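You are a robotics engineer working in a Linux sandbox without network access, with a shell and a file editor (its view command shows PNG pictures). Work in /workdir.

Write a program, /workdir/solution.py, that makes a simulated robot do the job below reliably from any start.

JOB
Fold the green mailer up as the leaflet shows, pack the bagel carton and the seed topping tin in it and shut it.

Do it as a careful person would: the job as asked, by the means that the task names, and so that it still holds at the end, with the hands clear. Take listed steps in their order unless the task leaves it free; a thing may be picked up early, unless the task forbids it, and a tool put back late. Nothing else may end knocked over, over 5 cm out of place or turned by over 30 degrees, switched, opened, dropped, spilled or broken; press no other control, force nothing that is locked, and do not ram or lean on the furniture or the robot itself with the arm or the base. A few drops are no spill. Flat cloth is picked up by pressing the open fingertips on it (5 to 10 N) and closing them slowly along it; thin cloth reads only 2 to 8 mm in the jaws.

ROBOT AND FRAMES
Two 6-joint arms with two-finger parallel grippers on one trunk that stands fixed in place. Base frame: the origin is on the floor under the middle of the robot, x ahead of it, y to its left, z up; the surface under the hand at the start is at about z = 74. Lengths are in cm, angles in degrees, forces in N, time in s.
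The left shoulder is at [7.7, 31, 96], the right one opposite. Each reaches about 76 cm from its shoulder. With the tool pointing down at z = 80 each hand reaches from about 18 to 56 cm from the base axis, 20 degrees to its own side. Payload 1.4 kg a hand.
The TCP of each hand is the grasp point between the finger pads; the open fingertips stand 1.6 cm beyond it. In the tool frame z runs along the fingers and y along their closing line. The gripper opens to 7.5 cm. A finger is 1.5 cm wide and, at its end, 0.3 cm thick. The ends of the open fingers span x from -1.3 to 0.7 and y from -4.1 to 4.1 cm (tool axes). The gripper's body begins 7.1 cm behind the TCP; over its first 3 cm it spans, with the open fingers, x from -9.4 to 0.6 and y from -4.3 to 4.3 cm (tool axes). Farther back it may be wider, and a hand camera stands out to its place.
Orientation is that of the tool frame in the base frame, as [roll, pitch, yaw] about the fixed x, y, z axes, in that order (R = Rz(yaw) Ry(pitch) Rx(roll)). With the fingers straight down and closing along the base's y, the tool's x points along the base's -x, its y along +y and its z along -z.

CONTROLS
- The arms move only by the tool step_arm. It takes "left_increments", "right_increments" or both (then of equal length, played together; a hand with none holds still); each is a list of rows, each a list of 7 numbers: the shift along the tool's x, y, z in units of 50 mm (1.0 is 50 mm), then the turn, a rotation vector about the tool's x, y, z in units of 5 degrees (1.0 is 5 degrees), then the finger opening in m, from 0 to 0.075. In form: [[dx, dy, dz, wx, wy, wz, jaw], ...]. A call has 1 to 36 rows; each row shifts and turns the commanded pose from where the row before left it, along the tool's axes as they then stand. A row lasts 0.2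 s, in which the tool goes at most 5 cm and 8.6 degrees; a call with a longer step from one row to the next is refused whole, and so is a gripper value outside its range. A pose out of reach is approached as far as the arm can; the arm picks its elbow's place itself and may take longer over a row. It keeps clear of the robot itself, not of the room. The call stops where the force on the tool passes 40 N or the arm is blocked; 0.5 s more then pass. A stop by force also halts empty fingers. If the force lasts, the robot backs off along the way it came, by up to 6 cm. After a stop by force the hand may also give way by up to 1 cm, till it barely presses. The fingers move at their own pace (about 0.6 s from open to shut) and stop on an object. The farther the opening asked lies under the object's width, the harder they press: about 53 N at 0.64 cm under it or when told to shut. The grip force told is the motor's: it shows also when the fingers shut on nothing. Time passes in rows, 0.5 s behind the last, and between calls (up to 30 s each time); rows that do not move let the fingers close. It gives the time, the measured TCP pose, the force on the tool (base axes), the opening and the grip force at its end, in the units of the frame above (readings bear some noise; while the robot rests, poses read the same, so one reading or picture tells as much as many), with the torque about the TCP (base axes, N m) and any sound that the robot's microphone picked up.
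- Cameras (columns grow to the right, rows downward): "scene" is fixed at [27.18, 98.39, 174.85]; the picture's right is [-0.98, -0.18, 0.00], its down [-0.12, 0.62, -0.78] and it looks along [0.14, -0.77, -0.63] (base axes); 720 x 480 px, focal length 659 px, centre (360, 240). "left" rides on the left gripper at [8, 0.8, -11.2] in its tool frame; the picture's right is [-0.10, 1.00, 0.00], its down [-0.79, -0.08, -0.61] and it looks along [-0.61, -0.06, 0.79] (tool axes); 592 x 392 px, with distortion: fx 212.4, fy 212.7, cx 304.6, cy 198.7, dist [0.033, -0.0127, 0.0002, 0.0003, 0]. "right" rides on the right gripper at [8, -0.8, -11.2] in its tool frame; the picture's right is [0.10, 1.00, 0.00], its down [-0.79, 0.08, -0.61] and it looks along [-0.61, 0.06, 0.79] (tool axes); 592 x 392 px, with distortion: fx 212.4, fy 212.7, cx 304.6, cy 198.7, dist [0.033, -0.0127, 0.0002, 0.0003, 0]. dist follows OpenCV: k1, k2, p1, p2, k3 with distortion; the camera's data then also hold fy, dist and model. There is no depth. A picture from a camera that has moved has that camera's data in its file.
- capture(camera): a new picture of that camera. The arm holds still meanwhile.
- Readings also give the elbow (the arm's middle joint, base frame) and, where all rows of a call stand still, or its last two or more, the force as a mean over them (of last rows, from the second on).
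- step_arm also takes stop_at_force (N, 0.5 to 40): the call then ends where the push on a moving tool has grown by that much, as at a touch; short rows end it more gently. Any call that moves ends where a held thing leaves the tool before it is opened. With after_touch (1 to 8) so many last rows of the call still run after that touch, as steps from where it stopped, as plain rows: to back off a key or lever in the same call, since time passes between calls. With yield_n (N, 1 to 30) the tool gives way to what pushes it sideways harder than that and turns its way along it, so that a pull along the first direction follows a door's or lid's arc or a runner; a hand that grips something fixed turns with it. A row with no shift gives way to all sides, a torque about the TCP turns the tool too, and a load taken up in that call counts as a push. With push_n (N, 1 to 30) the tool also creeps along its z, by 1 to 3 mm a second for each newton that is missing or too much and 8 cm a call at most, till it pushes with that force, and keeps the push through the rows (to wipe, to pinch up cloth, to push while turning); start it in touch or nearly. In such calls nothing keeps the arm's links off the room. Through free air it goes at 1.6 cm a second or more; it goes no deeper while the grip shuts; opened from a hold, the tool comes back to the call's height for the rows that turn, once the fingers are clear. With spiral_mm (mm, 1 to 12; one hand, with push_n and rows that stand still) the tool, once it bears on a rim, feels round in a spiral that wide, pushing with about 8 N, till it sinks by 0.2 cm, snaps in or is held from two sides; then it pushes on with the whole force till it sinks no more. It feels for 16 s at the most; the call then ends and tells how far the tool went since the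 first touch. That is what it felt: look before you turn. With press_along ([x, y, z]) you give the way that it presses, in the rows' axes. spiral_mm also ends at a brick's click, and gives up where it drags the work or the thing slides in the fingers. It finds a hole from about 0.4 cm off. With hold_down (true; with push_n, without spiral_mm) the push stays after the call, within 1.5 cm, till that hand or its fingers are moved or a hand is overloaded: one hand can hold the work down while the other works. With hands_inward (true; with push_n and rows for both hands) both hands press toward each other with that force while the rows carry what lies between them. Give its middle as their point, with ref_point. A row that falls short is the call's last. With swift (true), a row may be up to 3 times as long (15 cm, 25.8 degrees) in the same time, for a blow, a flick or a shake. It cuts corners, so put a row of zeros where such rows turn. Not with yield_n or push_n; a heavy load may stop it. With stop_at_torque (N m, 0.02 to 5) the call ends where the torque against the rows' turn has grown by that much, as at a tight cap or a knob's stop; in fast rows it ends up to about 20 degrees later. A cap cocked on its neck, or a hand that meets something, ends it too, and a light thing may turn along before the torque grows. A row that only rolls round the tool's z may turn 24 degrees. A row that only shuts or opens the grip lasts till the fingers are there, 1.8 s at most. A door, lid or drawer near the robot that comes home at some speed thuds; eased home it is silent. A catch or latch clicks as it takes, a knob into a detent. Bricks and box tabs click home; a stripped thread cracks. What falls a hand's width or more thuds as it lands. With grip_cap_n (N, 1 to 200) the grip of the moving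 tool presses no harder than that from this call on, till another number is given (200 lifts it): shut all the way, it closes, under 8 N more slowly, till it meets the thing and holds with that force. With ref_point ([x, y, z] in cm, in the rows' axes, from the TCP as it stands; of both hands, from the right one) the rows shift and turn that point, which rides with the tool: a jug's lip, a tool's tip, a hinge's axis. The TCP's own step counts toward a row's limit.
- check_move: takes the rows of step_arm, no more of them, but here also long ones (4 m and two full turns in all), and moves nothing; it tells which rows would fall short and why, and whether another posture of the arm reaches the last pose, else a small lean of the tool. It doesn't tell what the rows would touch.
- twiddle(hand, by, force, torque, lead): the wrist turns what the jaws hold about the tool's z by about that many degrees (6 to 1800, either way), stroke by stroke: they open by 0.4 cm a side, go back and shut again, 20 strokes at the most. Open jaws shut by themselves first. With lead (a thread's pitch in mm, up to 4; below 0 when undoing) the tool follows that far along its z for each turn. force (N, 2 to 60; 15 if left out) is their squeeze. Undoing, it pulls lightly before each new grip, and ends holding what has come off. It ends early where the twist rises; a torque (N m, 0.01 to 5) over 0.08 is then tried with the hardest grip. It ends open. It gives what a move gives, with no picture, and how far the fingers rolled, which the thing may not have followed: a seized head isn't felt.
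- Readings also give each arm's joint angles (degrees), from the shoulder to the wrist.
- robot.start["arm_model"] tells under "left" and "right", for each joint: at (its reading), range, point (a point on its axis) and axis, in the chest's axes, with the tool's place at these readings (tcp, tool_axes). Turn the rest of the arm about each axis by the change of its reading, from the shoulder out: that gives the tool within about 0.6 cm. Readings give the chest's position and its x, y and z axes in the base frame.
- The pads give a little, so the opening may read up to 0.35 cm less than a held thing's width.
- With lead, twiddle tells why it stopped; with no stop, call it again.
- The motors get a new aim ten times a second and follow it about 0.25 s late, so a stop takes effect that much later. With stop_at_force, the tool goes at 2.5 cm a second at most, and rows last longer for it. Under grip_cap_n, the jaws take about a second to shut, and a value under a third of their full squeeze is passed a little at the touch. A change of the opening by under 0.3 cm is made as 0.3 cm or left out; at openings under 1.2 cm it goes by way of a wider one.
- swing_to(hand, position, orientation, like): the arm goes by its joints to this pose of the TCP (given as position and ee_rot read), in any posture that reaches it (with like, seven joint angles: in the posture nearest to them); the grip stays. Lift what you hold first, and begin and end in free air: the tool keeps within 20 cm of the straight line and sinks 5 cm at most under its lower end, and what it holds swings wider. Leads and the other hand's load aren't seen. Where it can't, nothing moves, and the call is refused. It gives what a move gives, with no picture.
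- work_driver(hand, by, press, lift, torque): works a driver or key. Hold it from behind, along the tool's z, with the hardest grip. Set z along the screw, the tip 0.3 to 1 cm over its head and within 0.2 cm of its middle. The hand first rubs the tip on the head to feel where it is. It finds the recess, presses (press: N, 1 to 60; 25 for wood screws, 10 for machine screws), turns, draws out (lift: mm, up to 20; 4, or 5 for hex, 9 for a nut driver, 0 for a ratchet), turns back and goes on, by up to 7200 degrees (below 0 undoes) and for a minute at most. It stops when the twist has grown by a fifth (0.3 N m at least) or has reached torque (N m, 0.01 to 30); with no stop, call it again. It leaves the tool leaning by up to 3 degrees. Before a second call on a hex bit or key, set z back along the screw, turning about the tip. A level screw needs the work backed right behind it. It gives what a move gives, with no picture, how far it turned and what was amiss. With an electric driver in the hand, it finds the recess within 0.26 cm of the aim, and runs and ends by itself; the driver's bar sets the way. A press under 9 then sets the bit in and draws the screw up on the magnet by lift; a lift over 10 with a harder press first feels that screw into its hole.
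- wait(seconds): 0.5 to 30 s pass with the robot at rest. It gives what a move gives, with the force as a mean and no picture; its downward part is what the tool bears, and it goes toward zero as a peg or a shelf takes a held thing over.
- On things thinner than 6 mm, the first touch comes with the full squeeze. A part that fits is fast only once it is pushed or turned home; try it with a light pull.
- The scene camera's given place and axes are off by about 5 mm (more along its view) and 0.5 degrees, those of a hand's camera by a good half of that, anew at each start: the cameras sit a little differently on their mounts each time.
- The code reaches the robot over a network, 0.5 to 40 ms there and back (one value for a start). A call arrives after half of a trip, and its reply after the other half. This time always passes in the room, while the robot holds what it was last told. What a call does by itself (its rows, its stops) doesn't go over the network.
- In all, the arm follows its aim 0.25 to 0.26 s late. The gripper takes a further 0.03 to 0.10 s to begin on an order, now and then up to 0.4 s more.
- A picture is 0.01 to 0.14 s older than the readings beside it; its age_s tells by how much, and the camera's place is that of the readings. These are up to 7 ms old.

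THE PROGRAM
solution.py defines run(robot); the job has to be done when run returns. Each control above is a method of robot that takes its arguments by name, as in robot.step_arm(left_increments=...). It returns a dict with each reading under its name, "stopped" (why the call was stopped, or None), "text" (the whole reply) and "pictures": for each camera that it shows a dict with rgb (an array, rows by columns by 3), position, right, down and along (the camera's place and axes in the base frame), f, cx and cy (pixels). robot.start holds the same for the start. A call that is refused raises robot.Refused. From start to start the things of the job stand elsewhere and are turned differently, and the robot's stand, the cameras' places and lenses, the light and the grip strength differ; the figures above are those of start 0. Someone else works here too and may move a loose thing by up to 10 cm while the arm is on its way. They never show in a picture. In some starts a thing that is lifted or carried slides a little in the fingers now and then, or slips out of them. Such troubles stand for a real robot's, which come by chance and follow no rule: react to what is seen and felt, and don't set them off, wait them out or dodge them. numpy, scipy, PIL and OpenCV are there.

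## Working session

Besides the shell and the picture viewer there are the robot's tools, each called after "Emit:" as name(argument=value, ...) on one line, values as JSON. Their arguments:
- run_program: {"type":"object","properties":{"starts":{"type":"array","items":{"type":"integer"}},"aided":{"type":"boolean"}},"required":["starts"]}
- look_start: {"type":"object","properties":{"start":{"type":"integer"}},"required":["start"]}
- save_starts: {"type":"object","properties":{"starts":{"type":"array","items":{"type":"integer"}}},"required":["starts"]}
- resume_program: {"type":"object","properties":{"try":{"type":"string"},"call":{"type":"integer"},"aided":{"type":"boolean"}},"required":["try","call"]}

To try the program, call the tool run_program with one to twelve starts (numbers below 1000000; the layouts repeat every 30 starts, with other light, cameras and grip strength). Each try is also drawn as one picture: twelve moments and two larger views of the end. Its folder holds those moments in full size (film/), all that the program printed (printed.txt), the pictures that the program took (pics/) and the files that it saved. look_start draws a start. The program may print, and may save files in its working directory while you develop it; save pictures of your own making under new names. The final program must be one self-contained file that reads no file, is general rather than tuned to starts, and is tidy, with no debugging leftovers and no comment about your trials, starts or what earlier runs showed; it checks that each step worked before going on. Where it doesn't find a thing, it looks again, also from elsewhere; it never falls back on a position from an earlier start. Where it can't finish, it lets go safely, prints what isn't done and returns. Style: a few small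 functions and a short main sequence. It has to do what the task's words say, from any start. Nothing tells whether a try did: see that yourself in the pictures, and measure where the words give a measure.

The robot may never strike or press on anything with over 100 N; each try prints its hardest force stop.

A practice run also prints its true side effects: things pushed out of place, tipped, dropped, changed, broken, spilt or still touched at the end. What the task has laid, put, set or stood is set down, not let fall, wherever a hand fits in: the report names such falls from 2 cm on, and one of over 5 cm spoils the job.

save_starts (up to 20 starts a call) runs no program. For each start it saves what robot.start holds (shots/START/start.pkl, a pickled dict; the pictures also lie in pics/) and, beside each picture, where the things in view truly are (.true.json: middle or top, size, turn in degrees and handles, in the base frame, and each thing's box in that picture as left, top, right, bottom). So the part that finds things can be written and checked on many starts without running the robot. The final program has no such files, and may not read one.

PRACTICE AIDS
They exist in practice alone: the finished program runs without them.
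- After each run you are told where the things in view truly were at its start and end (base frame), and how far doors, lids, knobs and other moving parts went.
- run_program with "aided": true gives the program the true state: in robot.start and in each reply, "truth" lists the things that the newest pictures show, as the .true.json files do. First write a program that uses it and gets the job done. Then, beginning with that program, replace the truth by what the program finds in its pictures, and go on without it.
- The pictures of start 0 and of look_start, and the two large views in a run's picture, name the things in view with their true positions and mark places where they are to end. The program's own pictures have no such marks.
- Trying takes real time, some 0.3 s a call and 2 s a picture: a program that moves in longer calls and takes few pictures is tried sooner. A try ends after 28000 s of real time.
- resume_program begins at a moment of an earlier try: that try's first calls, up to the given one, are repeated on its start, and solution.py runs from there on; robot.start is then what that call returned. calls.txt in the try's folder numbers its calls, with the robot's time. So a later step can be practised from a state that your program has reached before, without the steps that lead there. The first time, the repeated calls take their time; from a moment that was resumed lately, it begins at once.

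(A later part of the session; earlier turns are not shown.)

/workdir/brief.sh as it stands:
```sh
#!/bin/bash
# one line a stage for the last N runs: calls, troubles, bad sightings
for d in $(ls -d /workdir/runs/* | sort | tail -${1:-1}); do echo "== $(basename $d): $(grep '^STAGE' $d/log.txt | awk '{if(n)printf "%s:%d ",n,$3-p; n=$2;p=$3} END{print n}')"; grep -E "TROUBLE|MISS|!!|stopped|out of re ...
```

Emit:
run_program(starts=[60,61,62,63,64,65,66,67], aided=true)

```text
start 60: the program ran to its end; ended at 577 s after 460 calls; force stops 0; side effects: none; picture: runs/100_start60/film.png
truly, at the start (base frame, cm): green mailer middle [51.6, 0.7, 74.1], turned 144.0 degrees; bagel carton middle [40.9, 23.3, 75.1], turned 174.0 degrees; green mailer inside top [51.3, 0.4, 74.3], turned 144.0 degrees; seed topping tin middle [59.4, -34.9, 74.8], turned 91.0 degrees; green mailer right inner wall middle [35.8, 12.0, 74.1], turned to 0.0 degrees (shut 90.0, open 0.0); green mailer right wall top middle [38.6, 10.0, 74.1], turned to 0.0 degrees (shut 90.0, open 0.0); green mailer right outer wall middle [41.4, 8.0, 74.1], turned to -0.0 degrees (shut 90.0, open 0.0); green mailer right back ear middle [37.2, 0.4, 74.1], turned to 0.0 degrees (shut 90.0, open 0.0); green mailer right lid wing middle [32.8, -7.4, 74.1], turned to 0.0 degrees (shut 90.0, open 0.0); green mailer right front ear middle [47.3, 14.4, 74.1], turned to -0.0 degrees (shut 90.0, open 0.0); green mailer back wall middle [46.4, -6.5, 74.1], turned to -0.0 degrees (shut 90.0, open 0.0); green mailer lid middle [41.4, -13.5, 74.1], turned to -0.0 degrees (shut 90.0, open 0.0); green mailer front wall middle [56.7, 7.8, 74.1], turned to 0.0 degrees (shut 90.0, open 0.0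); green mailer tuck flap middle [36.6, -20.2, 74.1], turned to -0.0 degrees (shut 90.0, open 0.0); green mailer left back ear middle [55.8, -13.1, 74.1], turned to 0.0 degrees (shut 90.0, open 0.0); green mailer left lid wing middle [49.9, -19.6, 74.1], turned to 0.0 degrees (shut 90.0, open 0.0)
truly, at the end (base frame, cm): green mailer left wall top middle [39.8, 7.5, 80.5], turned to 84.7 degrees (shut 90.0, open 0.0); green mailer right wall top middle [39.1, -10.5, 80.5], turned to 78.7 degrees (shut 90.0, open 0.0); green mailer left outer wall middle [39.8, 7.9, 77.3], turned to 89.6 degrees (shut 90.0, open 0.0); green mailer right outer wall middle [39.1, -10.8, 77.3], turned to 89.7 degrees (shut 90.0, open 0.0); green mailer left inner wall middle [39.8, 7.2, 77.4], turned to 94.6 degrees (shut 90.0, open 0.0); green mailer right inner wall middle [39.1, -10.1, 77.5], turned to 100.5 degrees (shut 90.0, open 0.0); green mailer lid middle [39.5, -1.5, 80.2], turned to 91.3 degrees (shut 90.0, open 0.0); green mailer tuck flap middle [34.0, -1.3, 77.2], turned to 88.2 degrees (shut 90.0, open 0.0); green mailer front wall middle [33.7, -1.3, 77.3], turned to 89.3 degrees (shut 90.0, open 0.0)
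truly, parts that move: green mailer right inner wall turns from 90 (shut) to 0 (open) degrees: 0 at the start, 0 to 111.3 on the way, 100.5 at the end; green mailer right wall top turns from 90 (shut) to 0 (open) degrees: 0 at the start, 0 to 89.4 on the way, 78.7 at the end; green mailer right outer wall turns from 90 (shut) to 0 (open) degrees: -0 at the start, -0 to 90.4 on the way, 89.7 at the end; green mailer right back ear turns from 90 (shut) to 0 (open) degrees: 0 at the start, 0 to 172 on the way, 89.5 at the end; green mailer right lid wing turns from 90 (shut) to 0 (open) degrees: 0 at the start, 0 to 172 on the way, 103 at the end; green mailer right front ear turns from 90 (shut) to 0 (open) degrees: -0 at the start, -40.9 to 172 on the way, 89.5 at the end; green mailer back wall turns from 90 (shut) to 0 (open) degrees: -0 at the start, -0.1 to 91.1 on the way, 91.1 at the end; green mailer lid turns from 90 (shut) to 0 (open) degrees: -0 at the start, -21.4 to 91.3 on the way, 91.3 at the end
The mailer is folded, packed and shut.

start 61: the program ran to its end; ended at 538 s after 438 calls; force stops 0; side effects: none; picture: runs/100_start61/film.png
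truly, at the start (base frame, cm): green mailer middle [37.5, -7.0, 74.1], turned -91.0 degrees; bagel carton middle [49.2, 28.5, 75.1], turned 33.0 degrees; green mailer inside top [37.9, -7.0, 74.3], turned -91.0 degrees; seed topping tin middle [47.7, -26.5, 74.8], turned -11.0 degrees; green mailer right front ear middle [28.7, -18.4, 74.1], turned to -0.0 degrees (shut 90.0, open 0.0); green mailer right wall top middle [37.3, -23.0, 74.1], turned to 0.0 degrees (shut 90.0, open 0.0); green mailer right outer wall middle [37.3, -19.5, 74.1], turned to -0.0 degrees (shut 90.0, open 0.0); green mailer right inner wall middle [37.3, -26.4, 74.1], turned to 0.0 degrees (shut 90.0, open 0.0); green mailer right back ear middle [46.0, -18.6, 74.1], turned to 0.0 degrees (shut 90.0, open 0.0); green mailer front wall middle [28.7, -6.9, 74.1], turned to 0.0 degrees (shut 90.0, open 0.0); green mailer back wall middle [46.3, -7.1, 74.1], turned to -0.0 degrees (shut 90.0, open 0.0); green mailer right lid wing middle [54.9, -17.7, 74.1], turned to 0.0 degrees (shut 90.0, open 0.0); green mailer left front ear middle [29.0, 4.6, 74.1], turned to -0.0 degrees (shut 90.0, open 0.0); green mailer lid middle [54.9, -7.2, 74.1], turned to -0.0 degrees (shut 90.0, open 0.0); green mailer left outer wall middle [37.6, 5.5, 74.1], turned to -0.0 degrees (shut 90.0, open 0.0); green mailer left back ear middle [46.3, 4.4, 74.1], turned to 0.0 degrees (shut 90.0, open 0.0)
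truly, at the end (base frame, cm): green mailer left wall top middle [40.5, 8.2, 80.5], turned to 81.2 degrees (shut 90.0, open 0.0); green mailer right wall top middle [40.3, -9.8, 80.5], turned to 79.7 degrees (shut 90.0, open 0.0); green mailer left outer wall middle [40.5, 8.5, 77.3], turned to 89.6 degrees (shut 90.0, open 0.0); green mailer right outer wall middle [40.3, -10.2, 77.3], turned to 89.6 degrees (shut 90.0, open 0.0); green mailer left inner wall middle [40.5, 7.8, 77.5], turned to 98.0 degrees (shut 90.0, open 0.0); green mailer right inner wall middle [40.3, -9.4, 77.5], turned to 99.6 degrees (shut 90.0, open 0.0); green mailer lid middle [40.5, -0.8, 80.2], turned to 91.4 degrees (shut 90.0, open 0.0); green mailer tuck flap middle [35.0, -0.7, 77.2], turned to 88.2 degrees (shut 90.0, open 0.0); green mailer front wall middle [34.7, -0.7, 77.3], turned to 89.3 degrees (shut 90.0, open 0.0); green mailer back wall middle [46.0, -0.9, 77.3], turned to 91.0 degrees (shut 90.0, open 0.0); leaflet middle [81.0, 10.0, 87.3], turned -96.0 degrees
truly, parts that move: green mailer right front ear turns from 90 (shut) to 0 (open) degrees: -0 at the start, -59.5 to 172 on the way, 89.5 at the end; green mailer right wall top turns from 90 (shut) to 0 (open) degrees: 0 at the start, 0 to 91.1 on the way, 79.7 at the end; green mailer right outer wall turns from 90 (shut) to 0 (open) degrees: -0 at the start, -0 to 90.4 on the way, 89.6 at the end; green mailer right inner wall turns from 90 (shut) to 0 (open) degrees: 0 at the start, 0 to 111.3 on the way, 99.6 at the end; green mailer right back ear turns from 90 (shut) to 0 (open) degrees: 0 at the start, 0 to 172 on the way, 89.5 at the end; green mailer front wall turns from 90 (shut) to 0 (open) degrees: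 0 at the start, 0 to 155.9 on the way, 89.3 at the end; green mailer back wall turns from 90 (shut) to 0 (open) degrees: -0 at the start, -0.2 to 91 on the way, 91 at the end; green mailer right lid wing turns from 90 (shut) to 0 (open) degrees: 0 at the start, -0.1 to 172 on the way, 103 at the end
The mailer is folded, packed and shut.

start 62: the program ran to its end; ended at 592 s after 472 calls; force stops 0; side effects: none; picture: runs/100_start62/film.png
truly, at the start (base frame, cm): green mailer middle [52.1, -19.0, 74.1], turned 38.0 degrees; bagel carton middle [57.1, 22.1, 75.1], turned -165.0 degrees; green mailer inside top [51.9, -18.7, 74.3], turned 38.0 degrees; seed topping tin middle [56.2, -43.6, 74.8], turned 158.0 degrees; green mailer left inner wall middle [36.8, -30.8, 74.1], turned to 0.0 degrees (shut 90.0, open 0.0); green mailer left wall top middle [39.5, -28.7, 74.1], turned to 0.0 degrees (shut 90.0, open 0.0); green mailer left front ear middle [48.3, -32.9, 74.1], turned to -0.0 degrees (shut 90.0, open 0.0); green mailer left outer wall middle [42.2, -26.6, 74.1], turned to -0.0 degrees (shut 90.0, open 0.0)
truly, at the end (base frame, cm): green mailer right wall top middle [40.0, -9.8, 80.5], turned to 78.3 degrees (shut 90.0, open 0.0); green mailer left wall top middle [40.4, 8.3, 80.5], turned to 80.6 degrees (shut 90.0, open 0.0); green mailer right outer wall middle [40.0, -10.1, 77.3], turned to 89.7 degrees (shut 90.0, open 0.0); green mailer left outer wall middle [40.5, 8.6, 77.3], turned to 89.6 degrees (shut 90.0, open 0.0); green mailer right inner wall middle [40.0, -9.4, 77.5], turned to 100.9 degrees (shut 90.0, open 0.0); green mailer left inner wall middle [40.4, 7.9, 77.5], turned to 98.7 degrees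 (shut 90.0, open 0.0); green mailer lid middle [40.2, -0.7, 80.2], turned to 91.3 degrees (shut 90.0, open 0.0); green mailer tuck flap middle [34.8, -0.6, 77.2], turned to 88.3 degrees (shut 90.0, open 0.0); green mailer front wall middle [34.5, -0.6, 77.3], turned to 89.3 degrees (shut 90.0, open 0.0)
truly, parts that move: green mailer left inner wall turns from 90 (shut) to 0 (open) degrees: 0 at the start, 0 to 108.9 on the way, 98.7 at the end; green mailer left wall top turns from 90 (shut) to 0 (open) degrees: 0 at the start, 0 to 93.2 on the way, 80.6 at the end; green mailer left front ear turns from 90 (shut) to 0 (open) degrees: -0 at the start, -46.5 to 172 on the way, 89.5 at the end; green mailer left outer wall turns from 90 (shut) to 0 (open) degrees: -0 at the start, -0 to 90.4 on the way, 89.6 at the end; green mailer left back ear turns from 90 (shut) to 0 (open) degrees: 0 at the start, 0 to 172 on the way, 89.5 at the end; green mailer left lid wing turns from 90 (shut) to 0 (open) degrees: 0 at the start, 0 to 172 on the way, 102.3 at the end; green mailer front wall turns from 90 (shut) to 0 (open) degrees: 0 at the start, 0 to 152.1 on the way, 89.3 at the end; green mailer back wall turns from 90 (shut) to 0 (open) degrees: -0 at the start, -0 to 91.1 on the way, 91.1 at the end
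The mailer is folded, packed and shut.

start 63: the program ran to its end; ended at 592 s after 474 calls; force stops 0; side effects: none; picture: runs/100_start63/film.png
truly, at the start (base frame, cm): green mailer middle [43.3, -11.9, 74.1], turned 45.0 degrees; bagel carton middle [56.2, 24.9, 75.1], turned -47.0 degrees; green mailer inside top [43.0, -11.6, 74.3], turned 45.0 degrees; seed topping tin middle [60.6, -44.1, 74.8], turned -171.0 degrees; green mailer right lid wing middle [38.5, 8.0, 74.1], turned to 0.0 degrees (shut 90.0, open 0.0); green mailer tuck flap middle [25.2, 6.4, 74.1], turned to -0.0 degrees (shut 90.0, open 0.0); green mailer lid middle [31.0, 0.5, 74.1], turned to -0.0 degrees (shut 90.0, open 0.0); green mailer right back ear middle [45.4, 2.4, 74.1], turned to 0.0 degrees (shut 90.0, open 0.0); green mailer back wall middle [37.1, -5.6, 74.1], turned to -0.0 degrees (shut 90.0, open 0.0); green mailer left lid wing middle [23.5, -6.9, 74.1], turned to 0.0 degrees (shut 90.0, open 0.0); green mailer left back ear middle [29.0, -13.8, 74.1], turned to 0.0 degrees (shut 90.0, open 0.0); green mailer right outer wall middle [52.2, -3.1, 74.1], turned to -0.0 degrees (shut 90.0, open 0.0); green mailer right wall top middle [54.6, -0.6, 74.1], turned to 0.0 degrees (shut 90.0, open 0.0); green mailer right inner wall middle [57.1, 1.8, 74.1], turned to 0.0 degrees (shut 90.0, open 0.0); green mailer left outer wall middle [34.4, -20.7, 74.1], turned to -0.0 degrees (shut 90.0, open 0.0); green mailer left inner wall middle [29.5, -25.5, 74.1], turned to 0.0 degrees (shut 90.0, open 0.0)
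truly, at the end (base frame, cm): green mailer right wall top middle [39.1, -9.5, 80.5], turned to 79.6 degrees (shut 90.0, open 0.0); green mailer left wall top middle [40.4, 8.5, 80.5], turned to 86.3 degrees (shut 90.0, open 0.0); green mailer left outer wall middle [40.4, 8.8, 77.3], turned to 89.6 degrees (shut 90.0, open 0.0); green mailer right outer wall middle [39.1, -9.8, 77.3], turned to 89.7 degrees (shut 90.0, open 0.0); green mailer right inner wall middle [39.1, -9.1, 77.5], turned to 99.7 degrees (shut 90.0, open 0.0); green mailer left inner wall middle [40.3, 8.1, 77.4], turned to 93.1 degrees (shut 90.0, open 0.0); green mailer lid middle [39.8, -0.5, 80.2], turned to 91.3 degrees (shut 90.0, open 0.0); green mailer front wall middle [34.1, -0.1, 77.3], turned to 89.3 degrees (shut 90.0, open 0.0)
truly, parts that move: green mailer right lid wing turns from 90 (shut) to 0 (open) degrees: 0 at the start, 0 to 172 on the way, 103 at the end; green mailer tuck flap turns from 90 (shut) to 0 (open) degrees: -0 at the start, -0 to 115.2 on the way, 88.4 at the end; green mailer lid turns from 90 (shut) to 0 (open) degrees: -0 at the start, -22.7 to 91.3 on the way, 91.3 at the end; green mailer right back ear turns from 90 (shut) to 0 (open) degrees: 0 at the start, 0 to 172 on the way, 89.5 at the end; green mailer back wall turns from 90 (shut) to 0 (open) degrees: -0 at the start, -0.1 to 91.1 on the way, 91.1 at the end; green mailer left lid wing turns from 90 (shut) to 0 (open) degrees: 0 at the start, 0 to 172 on the way, 102.3 at the end; green mailer left back ear turns from 90 (shut) to 0 (open) degrees: 0 at the start, 0 to 172 on the way, 89.5 at the end; green mailer right outer wall turns from 90 (shut) to 0 (open) degrees: -0 at the start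, -0 to 90.4 on the way, 89.7 at the end
Trouble: something slipped from the fingers
The mailer is folded, packed and shut.

start 64: the program ran to its end; ended at 598 s after 483 calls; force stops 1, the hardest at 40 N; side effects: none; picture: runs/100_start64/film.png
truly, at the start (base frame, cm): green mailer middle [43.9, -7.9, 74.1], turned -110.0 degrees; bagel carton middle [47.8, 22.9, 75.1], turned -54.0 degrees; green mailer inside top [44.3, -8.1, 74.3], turned -110.0 degrees; seed topping tin middle [49.8, -30.1, 74.8], turned 113.0 degrees; green mailer right inner wall middle [37.4, -26.2, 74.1], turned to 0.0 degrees (shut 90.0, open 0.0); green mailer right wall top middle [38.6, -23.0, 74.1], turned to 0.0 degrees (shut 90.0, open 0.0); green mailer right front ear middle [31.9, -15.8, 74.1], turned to -0.0 degrees (shut 90.0, open 0.0); green mailer right outer wall middle [39.7, -19.7, 74.1], turned to -0.0 degrees (shut 90.0, open 0.0); green mailer right back ear middle [48.2, -21.7, 74.1], turned to 0.0 degrees (shut 90.0, open 0.0); green mailer left front ear middle [39.7, 5.8, 74.1], turned to -0.0 degrees (shut 90.0, open 0.0); green mailer front wall middle [35.7, -5.0, 74.1], turned to 0.0 degrees (shut 90.0, open 0.0); green mailer back wall middle [52.2, -10.9, 74.1], turned to -0.0 degrees (shut 90.0, open 0.0); green mailer left outer wall middle [48.2, 3.8, 74.1], turned to -0.0 degrees (shut 90.0, open 0.0); green mailer right lid wing middle [56.9, -23.7, 74.1], turned to 0.0 degrees (shut 90.0, open 0.0); green mailer left wall top middle [49.3, 7.1, 74.1], turned to 0.0 degrees (shut 90.0, open 0.0); green mailer left inner wall middle [50.5, 10.4, 74.1], turned to 0.0 degrees (shut 90.0, open 0.0)
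truly, at the end (base frame, cm): green mailer left wall top middle [39.0, 8.5, 80.5], turned to 81.7 degrees (shut 90.0, open 0.0); green mailer right wall top middle [38.7, -9.5, 80.5], turned to 79.5 degrees (shut 90.0, open 0.0); green mailer left outer wall middle [39.0, 8.9, 77.3], turned to 89.6 degrees (shut 90.0, open 0.0); green mailer right outer wall middle [38.7, -9.8, 77.3], turned to 89.7 degrees (shut 90.0, open 0.0); green mailer left inner wall middle [39.0, 8.2, 77.4], turned to 97.5 degrees (shut 90.0, open 0.0); green mailer right inner wall middle [38.7, -9.1, 77.5], turned to 99.8 degrees (shut 90.0, open 0.0); green mailer lid middle [38.9, -0.5, 80.2], turned to 91.4 degrees (shut 90.0, open 0.0); green mailer tuck flap middle [33.5, -0.4, 77.2], turned to 88.1 degrees (shut 90.0, open 0.0); green mailer front wall middle [33.2, -0.4, 77.3], turned to 89.3 degrees (shut 90.0, open 0.0)
truly, parts that move: green mailer right inner wall turns from 90 (shut) to 0 (open) degrees: 0 at the start, 0 to 110.6 on the way, 99.8 at the end; green mailer right wall top turns from 90 (shut) to 0 (open) degrees: 0 at the start, 0 to 90.8 on the way, 79.5 at the end; green mailer right front ear turns from 90 (shut) to 0 (open) degrees: -0 at the start, -47.9 to 172 on the way, 89.5 at the end; green mailer right outer wall turns from 90 (shut) to 0 (open) degrees: -0 at the start, -0 to 90.4 on the way, 89.7 at the end; green mailer right back ear turns from 90 (shut) to 0 (open) degrees: 0 at the start, 0 to 172 on the way, 89.5 at the end; green mailer left front ear turns from 90 (shut) to 0 (open) degrees: -0 at the start, -47.9 to 172 on the way, 89.5 at the end; green mailer front wall turns from 90 (shut) to 0 (open) degrees: 0 at the start, 0 to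 152.4 on the way, 89.3 at the end; green mailer back wall turns from 90 (shut) to 0 (open) degrees: -0 at the start, -0 to 91.1 on the way, 91.1 at the end
Trouble: an arm was stopped
The mailer is folded, packed and shut.

start 65: the program ran to its end; ended at 559 s after 444 calls; force stops 0; side effects: none; picture: runs/100_start65/film.png
truly, at the start (base frame, cm): green mailer middle [50.5, 4.5, 74.1], turned 122.0 degrees; bagel carton middle [60.9, 37.1, 75.1], turned 13.0 degrees; green mailer inside top [50.1, 4.3, 74.3], turned 122.0 degrees; seed topping tin middle [67.5, -24.2, 74.8], turned 177.0 degrees; green mailer right inner wall middle [40.0, 20.9, 74.1], turned to 0.0 degrees (shut 90.0, open 0.0); green mailer left lid wing middle [41.4, -13.8, 74.1], turned to 0.0 degrees (shut 90.0, open 0.0); green mailer right wall top middle [41.9, 18.0, 74.1], turned to 0.0 degrees (shut 90.0, open 0.0)
truly, at the end (base frame, cm): green mailer right wall top middle [39.5, -10.5, 80.5], turned to 79.5 degrees (shut 90.0, open 0.0); green mailer left wall top middle [40.6, 7.5, 80.5], turned to 80.3 degrees (shut 90.0, open 0.0); green mailer right outer wall middle [39.5, -10.8, 77.3], turned to 89.7 degrees (shut 90.0, open 0.0); green mailer left outer wall middle [40.6, 7.9, 77.3], turned to 89.6 degrees (shut 90.0, open 0.0); green mailer right inner wall middle [39.5, -10.1, 77.5], turned to 99.7 degrees (shut 90.0, open 0.0); green mailer left inner wall middle [40.6, 7.2, 77.5], turned to 99.0 degrees (shut 90.0, open 0.0); green mailer lid middle [40.1, -1.5, 80.2], turned to 91.3 degrees (shut 90.0, open 0.0); green mailer front wall middle [34.4, -1.1, 77.3], turned to 89.3 degrees (shut 90.0, open 0.0); green mailer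 tuck flap middle [34.7, -1.1, 77.2], turned to 88.3 degrees (shut 90.0, open 0.0)
truly, parts that move: green mailer right inner wall turns from 90 (shut) to 0 (open) degrees: 0 at the start, 0 to 111.3 on the way, 99.7 at the end; green mailer left lid wing turns from 90 (shut) to 0 (open) degrees: 0 at the start, 0 to 172 on the way, 102.2 at the end; green mailer right wall top turns from 90 (shut) to 0 (open) degrees: 0 at the start, 0 to 91.4 on the way, 79.5 at the end; green mailer right outer wall turns from 90 (shut) to 0 (open) degrees: -0 at the start, -0 to 90.4 on the way, 89.7 at the end; green mailer tuck flap turns from 90 (shut) to 0 (open) degrees: -0 at the start, -0 to 115.2 on the way, 88.3 at the end; green mailer right back ear turns from 90 (shut) to 0 (open) degrees: 0 at the start, 0 to 172 on the way, 89.5 at the end; green mailer right front ear turns from 90 (shut) to 0 (open) degrees: -0 at the start, -48 to 172 on the way, 89.5 at the end; green mailer lid turns from 90 (shut) to 0 (open) degrees: -0 at the start, -22.5 to 91.3 on the way, 91.3 at the end
The mailer is folded, packed and shut.

start 66: the program ran to its end; ended at 540 s after 425 calls; force stops 0; side effects: none; picture: runs/100_start66/film.png
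truly, at the start (base frame, cm): green mailer middle [37.9, -8.3, 74.1], turned -36.0 degrees; bagel carton middle [53.2, 22.1, 75.1], turned -36.0 degrees; green mailer inside top [38.2, -8.0, 74.3], turned -36.0 degrees; seed topping tin middle [42.1, -42.3, 74.8], turned 93.0 degrees; green mailer right front ear middle [42.1, -22.1, 74.1], turned to -0.0 degrees (shut 90.0, open 0.0); green mailer front wall middle [32.7, -15.4, 74.1], turned to 0.0 degrees (shut 90.0, open 0.0); green mailer right outer wall middle [48.0, -15.7, 74.1], turned to -0.0 degrees (shut 90.0, open 0.0); green mailer right wall top middle [50.8, -17.8, 74.1], turned to 0.0 degrees (shut 90.0, open 0.0); green mailer right inner wall middle [53.6, -19.8, 74.1], turned to 0.0 degrees (shut 90.0, open 0.0); green mailer left front ear middle [23.5, -8.6, 74.1], turned to -0.0 degrees (shut 90.0, open 0.0); green mailer right back ear middle [52.3, -8.1, 74.1], turned to 0.0 degrees (shut 90.0, open 0.0); green mailer back wall middle [43.1, -1.2, 74.1], turned to -0.0 degrees (shut 90.0, open 0.0); green mailer left outer wall middle [27.8, -1.0, 74.1], turned to -0.0 degrees (shut 90.0, open 0.0); green mailer left wall top middle [25.0, 1.1, 74.1], turned to -0.0 degrees (shut 90.0, open 0.0); green mailer left back ear middle [33.7, 5.4, 74.1], turned to 0.0 degrees (shut 90.0, open 0.0); green mailer right lid wing middle [56.7, -0.4, 74.1], turned to 0.0 degrees (shut 90.0, open 0.0)
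truly, at the end (base frame, cm): green mailer right wall top middle [38.8, -10.1, 80.5], turned to 79.6 degrees (shut 90.0, open 0.0); green mailer left wall top middle [39.8, 7.9, 80.5], turned to 89.9 degrees (shut 90.0, open 0.0); green mailer right outer wall middle [38.8, -10.4, 77.3], turned to 89.7 degrees (shut 90.0, open 0.0); green mailer left outer wall middle [39.8, 8.2, 77.3], turned to 89.6 degrees (shut 90.0, open 0.0); green mailer right inner wall middle [38.9, -9.7, 77.5], turned to 99.6 degrees (shut 90.0, open 0.0); green mailer left inner wall middle [39.7, 7.5, 77.4], turned to 89.4 degrees (shut 90.0, open 0.0); green mailer left lid wing middle [39.8, 6.6, 77.9], turned to 102.1 degrees (shut 90.0, open 0.0); green mailer lid middle [39.3, -1.1, 80.2], turned to 91.4 degrees (shut 90.0, open 0.0); green mailer front wall middle [33.6, -0.8, 77.3], turned to 89.3 degrees (shut 90.0, open 0.0); green mailer tuck flap middle [33.9, -0.8, 77.2], turned to 88.1 degrees (shut 90.0, open 0.0); leaflet middle [80.3, -14.7, 87.3], turned -98.0 degrees
truly, parts that move: green mailer right front ear turns from 90 (shut) to 0 (open) degrees: -0 at the start, -55.2 to 172 on the way, 89.5 at the end; green mailer front wall turns from 90 (shut) to 0 (open) degrees: 0 at the start, 0 to 154.7 on the way, 89.3 at the end; green mailer right outer wall turns from 90 (shut) to 0 (open) degrees: -0 at the start, -0 to 90.4 on the way, 89.7 at the end; green mailer right wall top turns from 90 (shut) to 0 (open) degrees: 0 at the start, 0 to 92.2 on the way, 79.6 at the end; green mailer right inner wall turns from 90 (shut) to 0 (open) degrees: 0 at the start, 0 to 110.9 on the way, 99.6 at the end; green mailer left front ear turns from 90 (shut) to 0 (open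) degrees: -0 at the start, -55.2 to 172 on the way, 89.5 at the end; green mailer right back ear turns from 90 (shut) to 0 (open) degrees: 0 at the start, 0 to 172 on the way, 89.5 at the end; green mailer back wall turns from 90 (shut) to 0 (open) degrees: -0 at the start, -0.1 to 91 on the way, 91 at the end
The mailer is folded, packed and shut.

start 67: the program ran to its end; ended at 542 s after 444 calls; force stops 0; side effects: none; picture: runs/100_start67/film.png
truly, at the start (base frame, cm): green mailer middle [36.9, 3.9, 74.1], turned -55.0 degrees; bagel carton middle [61.9, 33.4, 75.1], turned 11.0 degrees; green mailer inside top [37.2, 4.1, 74.3], turned -55.0 degrees; seed topping tin middle [31.6, -19.1, 74.8], turned 173.0 degrees; green mailer front wall middle [29.7, -1.1, 74.1], turned to 0.0 degrees (shut 90.0, open 0.0); green mailer right front ear middle [36.3, -10.5, 74.1], turned to -0.0 degrees (shut 90.0, open 0.0); green mailer left front ear middle [23.2, 8.4, 74.1], turned to -0.0 degrees (shut 90.0, open 0.0); green mailer right outer wall middle [44.0, -6.4, 74.1], turned to -0.0 degrees (shut 90.0, open 0.0); green mailer right wall top middle [46.0, -9.3, 74.1], turned to 0.0 degrees (shut 90.0, open 0.0); green mailer right inner wall middle [47.9, -12.1, 74.1], turned to 0.0 degrees (shut 90.0, open 0.0); green mailer left outer wall middle [29.8, 14.2, 74.1], turned to -0.0 degrees (shut 90.0, open 0.0); green mailer back wall middle [44.2, 8.9, 74.1], turned to -0.0 degrees (shut 90.0, open 0.0); green mailer left wall top middle [27.8, 17.1, 74.1], turned to 0.0 degrees (shut 90.0, open 0.0); green mailer right back ear middle [50.6, -0.7, 74.1], turned to 0.0 degrees (shut 90.0, open 0.0); green mailer left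 inner wall middle [25.9, 19.9, 74.1], turned to 0.0 degrees (shut 90.0, open 0.0); green mailer left back ear middle [37.5, 18.3, 74.1], turned to 0.0 degrees (shut 90.0, open 0.0)
truly, at the end (base frame, cm): green mailer right wall top middle [39.6, -10.1, 80.5], turned to 78.6 degrees (shut 90.0, open 0.0); green mailer left wall top middle [39.8, 7.9, 80.4], turned to 92.9 degrees (shut 90.0, open 0.0); green mailer right outer wall middle [39.6, -10.4, 77.3], turned to 89.7 degrees (shut 90.0, open 0.0); green mailer left outer wall middle [39.8, 8.3, 77.3], turned to 89.6 degrees (shut 90.0, open 0.0); green mailer right inner wall middle [39.6, -9.7, 77.5], turned to 100.6 degrees (shut 90.0, open 0.0); green mailer left inner wall middle [39.8, 7.5, 77.3], turned to 86.4 degrees (shut 90.0, open 0.0); green mailer left lid wing middle [39.9, 6.6, 77.9], turned to 102.1 degrees (shut 90.0, open 0.0); green mailer lid middle [39.8, -1.1, 80.2], turned to 91.4 degrees (shut 90.0, open 0.0); green mailer tuck flap middle [34.3, -1.0, 77.2], turned to 88.2 degrees (shut 90.0, open 0.0); green mailer front wall middle [34.0, -1.0, 77.3], turned to 89.3 degrees (shut 90.0, open 0.0); green mailer back wall middle [45.3, -1.2, 77.3], turned to 91.0 degrees (shut 90.0, open 0.0); leaflet middle [79.5, 3.7, 87.3], turned -95.0 degrees
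truly, parts that move: green mailer front wall turns from 90 (shut) to 0 (open) degrees: 0 at the start, 0 to 151.1 on the way, 89.3 at the end; green mailer right front ear turns from 90 (shut) to 0 (open) degrees: -0 at the start, -43.1 to 172 on the way, 89.5 at the end; green mailer left front ear turns from 90 (shut) to 0 (open) degrees: -0 at the start, -43.1 to 172 on the way, 89.5 at the end; green mailer right outer wall turns from 90 (shut) to 0 (open) degrees: -0 at the start, -0 to 90.4 on the way, 89.7 at the end; green mailer right wall top turns from 90 (shut) to 0 (open) degrees: 0 at the start, 0 to 88.5 on the way, 78.6 at the end; green mailer right inner wall turns from 90 (shut) to 0 (open) degrees: 0 at the start, 0 to 111.6 on the way, 100.6 at the end; green mailer left outer wall turns from 90 (shut) to 0 (open) degrees: -0 at the start, -0 to 90.4 on the way, 89.6 at the end; green mailer back wall turns from 90 (shut) to 0 (open) degrees: -0 at the start, -0.1 to 91.1 on the way, 91 at the end
The mailer is folded, packed and shut.
```

```bash
cd /workdir && ./brief.sh 8 200 8
```

```text
== 100_start60: lay:83 lbe:30 rbe:25 front:42 rfe:28 lfe:18 right:49 left:42 carton:33 tin:36 wings:30 shut:44 end
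The mailer is folded, packed and shut.
== 100_start61: lay:71 lbe:25 rbe:25 front:40 rfe:31 lfe:18 right:51 left:42 carton:31 tin:30 wings:30 shut:44 end
The mailer is folded, packed and shut.
== 100_start62: lay:83 lbe:30 rbe:25 front:40 rfe:31 lfe:18 right:52 left:44 carton:45 tin:31 wings:30 shut:43 end
298 L(-8.9 -0.5 2.6) e(0.5 -0.5 -0.4) F(-0 -1 0) j1.6/8 M(39.3 0.2 -91) lfe=90 liw=97 low=90 lwt=74 riw=102 stopped in row 9 (left hand): the held thing left the tool; the commanded pose is now the me
 SEE (39.5 0.4 -91.1) err (0.03 0.15 1.91) 321 !!
The mailer is folded, packed and shut.
== 100_start63: lay:83 lbe:25 rbe:25 front:67 rfe:30 lfe:18 right:52 left:42 carton:30 tin:30 wings:30 shut:42 end
140 R(8.5 4.2 11.0) e(-0.6 -1.4 2.6) F(0 -1 -0) j0.0/44 M(38.8 0.1 -91) lbe=89 rbe=89 stopped in row 5 (right hand): the held thing left the tool; the commanded pose is now the measured one 
TROUBLE something slipped from the fingers 140
Trouble: something slipped from the fingers
The mailer is folded, packed and shut.
== 100_start64: lay:86 lbe:25 rbe:25 front:39 rfe:31 lfe:18 right:51 left:45 carton:27 tin:30 wings:30 shut:76 end
294 L(-8.9 -0.5 2.8) e(0.5 -0.5 -0.2) F(0 1 0) j1.5/10 M(39.7 0.1 -91) lbe=90 lfe=90 liw=97 lwt=75 stopped in row 9 (left hand): the held thing left the tool; the commanded pose is now the measured on
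 SEE (40.1 0.7 -91.2) err (0.19 0.26 2.80) 306 !!
459 R(0.3 -3.6 6.4) e(0.3 -0.1 0.0) F(-4 3 -1) j0.0/0 tf=88 stopped in row 15 (right hand): the force on the tool passed its limit at 40 N (the readings are from after the stop); the commanded pose is
TROUBLE an arm was stopped 459
Trouble: an arm was stopped
The mailer is folded, packed and shut.
== 100_start65: lay:62 lbe:25 rbe:25 front:40 rfe:29 lfe:18 right:52 left:43 carton:46 tin:30 wings:30 shut:44 end
 SEE (39.2 -0.1 -90.9) err (-0.24 0.29 0.15) 235 !!
The mailer is folded, packed and shut.
== 100_start66: lay:63 lbe:26 rbe:25 front:40 rfe:31 lfe:18 right:49 left:41 carton:30 tin:30 wings:30 shut:42 end
 SEE (38.5 0.3 -92.5) err (-0.15 0.42 0.48) 396 !!
The mailer is folded, packed and shut.
== 100_start67: lay:67 lbe:25 rbe:25 front:39 rfe:28 lfe:18 right:64 left:42 carton:30 tin:33 wings:30 shut:43 end
The mailer is folded, packed and shut.
```

```bash
cd /workdir && sed -n '/STAGE shut/,$p' runs/100_start64/log.txt | grep -v more | sed -n '24,48p' | cut -c1-200 | sed -e 's/  */ /g'; for d in runs/100*; do sed -n '/STAGE shut/,$p' $d/log.txt | grep -E 'R\(.... ?-3\.. [67]\..\).*j0\.0|R\(... -3\.. [67]\..\).*j0\.0' | cut -c1-90 | tr '\n' '|' | sed -e 's/  */ /g'; echo; done
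```

```text
434 R(2.2 7.9 19.2) e(0.2 0.2 -0.2) F(1 -0 -3) j3.0/0 l=-23 tf=56 
435 R(2.2 5.4 22.5) e(0.2 0.2 -0.3) F(-2 2 -3) j3.0/0 
436 R(2.4 13.9 25.4) e(0.4 0.2 0.1) F(5 -9 -4) j7.0/0 
437 R(2.0 6.0 18.7) e(0.0 0.2 0.1) F(1 -1 2) j7.0/0 bw=91 l=-2 tf=84 
438 R(2.1 4.7 17.0) e(0.1 -0.2 -0.4) F(4 -9 1) j7.0/0 l=5 tf=100 
439 R(2.2 5.0 16.3) e(0.2 0.6 -0.0) F(4 -5 3) j7.0/0 tf=113 
440 R(2.0 4.7 16.2) e(0.0 0.2 -0.1) F(-0 2 3) j7.0/0 l=7 tf=111 
441 R(2.0 3.0 15.7) e(0.0 0.3 -0.1) F(-3 6 4) j4.3/0 bw=90 l=10 tf=114 
442 R(2.0 1.2 15.0) e(0.0 -0.1 -0.1) F(-4 5 5) j4.3/0 l=21 tf=112 
443 R(2.1 0.0 13.9) e(0.1 0.2 0.1) F(-6 4 5) j4.3/0 l=31 tf=115 
444 R(1.9 -1.5 12.0) e(-0.1 -0.0 -0.2) F(-3 2 2) j4.3/0 bw=91 l=39 
445 R(2.0 -2.0 10.9) e(-0.0 0.2 0.2) F(-3 0 4) j4.3/1 M(39.0 -0.2 -91) fw=90 l=47 row=90 tf=114 
446 R(2.0 -2.4 9.8) e(-0.0 0.2 0.2) F(3 -2 4) j4.3/1 M(39.1 -0.2 -91) l=55 llw=102 lwt=82 
447 R(1.7 -2.6 8.8) e(-0.3 0.2 0.5) F(2 -5 4) j4.3/1 l=64 tf=112 
448 R(1.7 -3.1 7.3) e(-0.3 -0.1 0.4) F(2 -6 6) j4.3/2 l=77 rwt=80 tf=103 
449 R(1.8 -3.2 8.0) e(-0.2 0.1 -0.2) F(-2 -1 2) j4.2/0 fw=89 l=79 tf=98 
450 L(-17.9 -1.3 12.0) e(0.1 -0.3 -0.0) F(1 -0 -4) j0.0/36 bw=90 
451 R(2.5 -4.9 6.1) e(0.5 0.1 -1.0) F(2 1 -2) j7.4/1 M(38.9 -0.4 -91) bw=91 l=91 tf=89 
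452 R(2.6 -4.9 12.1) e(0.2 0.0 -0.0) F(2 -2 -3) j7.4/0 low=90 
453 R(18.9 -0.2 13.9) e(-0.2 0.3 -0.1) F(-2 6 1) j7.1/0 
454 L(-17.9 -1.3 13.0) e(0.0 -0.1 -0.0) F(0 0 -3) j0.0/36 
455 L(-19.0 -1.6 13.8) e(-0.0 -0.0 -0.2) F(-1 -1 -1) j7.0/0 
456 scene bw=91
 SEE (38.7 -0.4 -90.9) err (-0.17 0.01 0.06) 590 lid=91/91 tuck=86/89 
459 R(0.3 -3.6 6.4) e(0.3 -0.1 0.0) F(-4 3 -1) j0.0/0 tf=88 stopped in row 15 (right hand): the force on the tool passed its limit at 40 N (the readings are from after the stop); the commanded pose i
454 R(0.5 -3.9 6.2) e(0.5 -0.4 -0.2) F(0 1 9) j0.0/40 |455 R(0.7 -3.9 6.5) e(0.7 -0.4 -0.5) F(1 0 -4) j0.0/41 |
432 R(0.3 -3.8 6.3) e(0.3 -0.3 -0.1) F(0 1 8) j0.0/36 l=91 tf=88 |433 R(0.3 -3.8 6.6) e(0.3 -0.3 -0.4) F(-0 1 -4) j0.0/36 |
467 R(0.3 -3.9 6.7) e(0.3 -0.4 -0.3) F(-5 2 -3) j0.0/38 |

459 R(0.3 -3.6 6.4) e(0.3 -0.1 0.0) F(-4 3 -1) j0.0/0 tf=88 stopped in row 15 (right hand|463 R(0.4 -3.6 6.3) e(0.1 0.0 -0.1) F(-2 3 4) j0.0/0 |477 R(0.3 -3.8 6.2) e(0.3 -0.3 -0.2) F(0 1 10) j0.0/40 l=92 |478 R(0.3 -3.8 6.3) e(0.2 -0.3 -0.7) F(1 0 -4) j0.0/40 l=91 |
438 R(0.2 -3.9 6.3) e(0.2 -0.4 -0.1) F(-2 2 9) j0.0/38 tf=88 |439 R(0.3 -3.7 6.7) e(0.3 -0.2 -0.3) F(1 -1 -4) j0.0/38 |
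420 R(0.4 -3.9 6.7) e(0.4 -0.4 -0.3) F(1 -1 -3) j0.0/40 |
```

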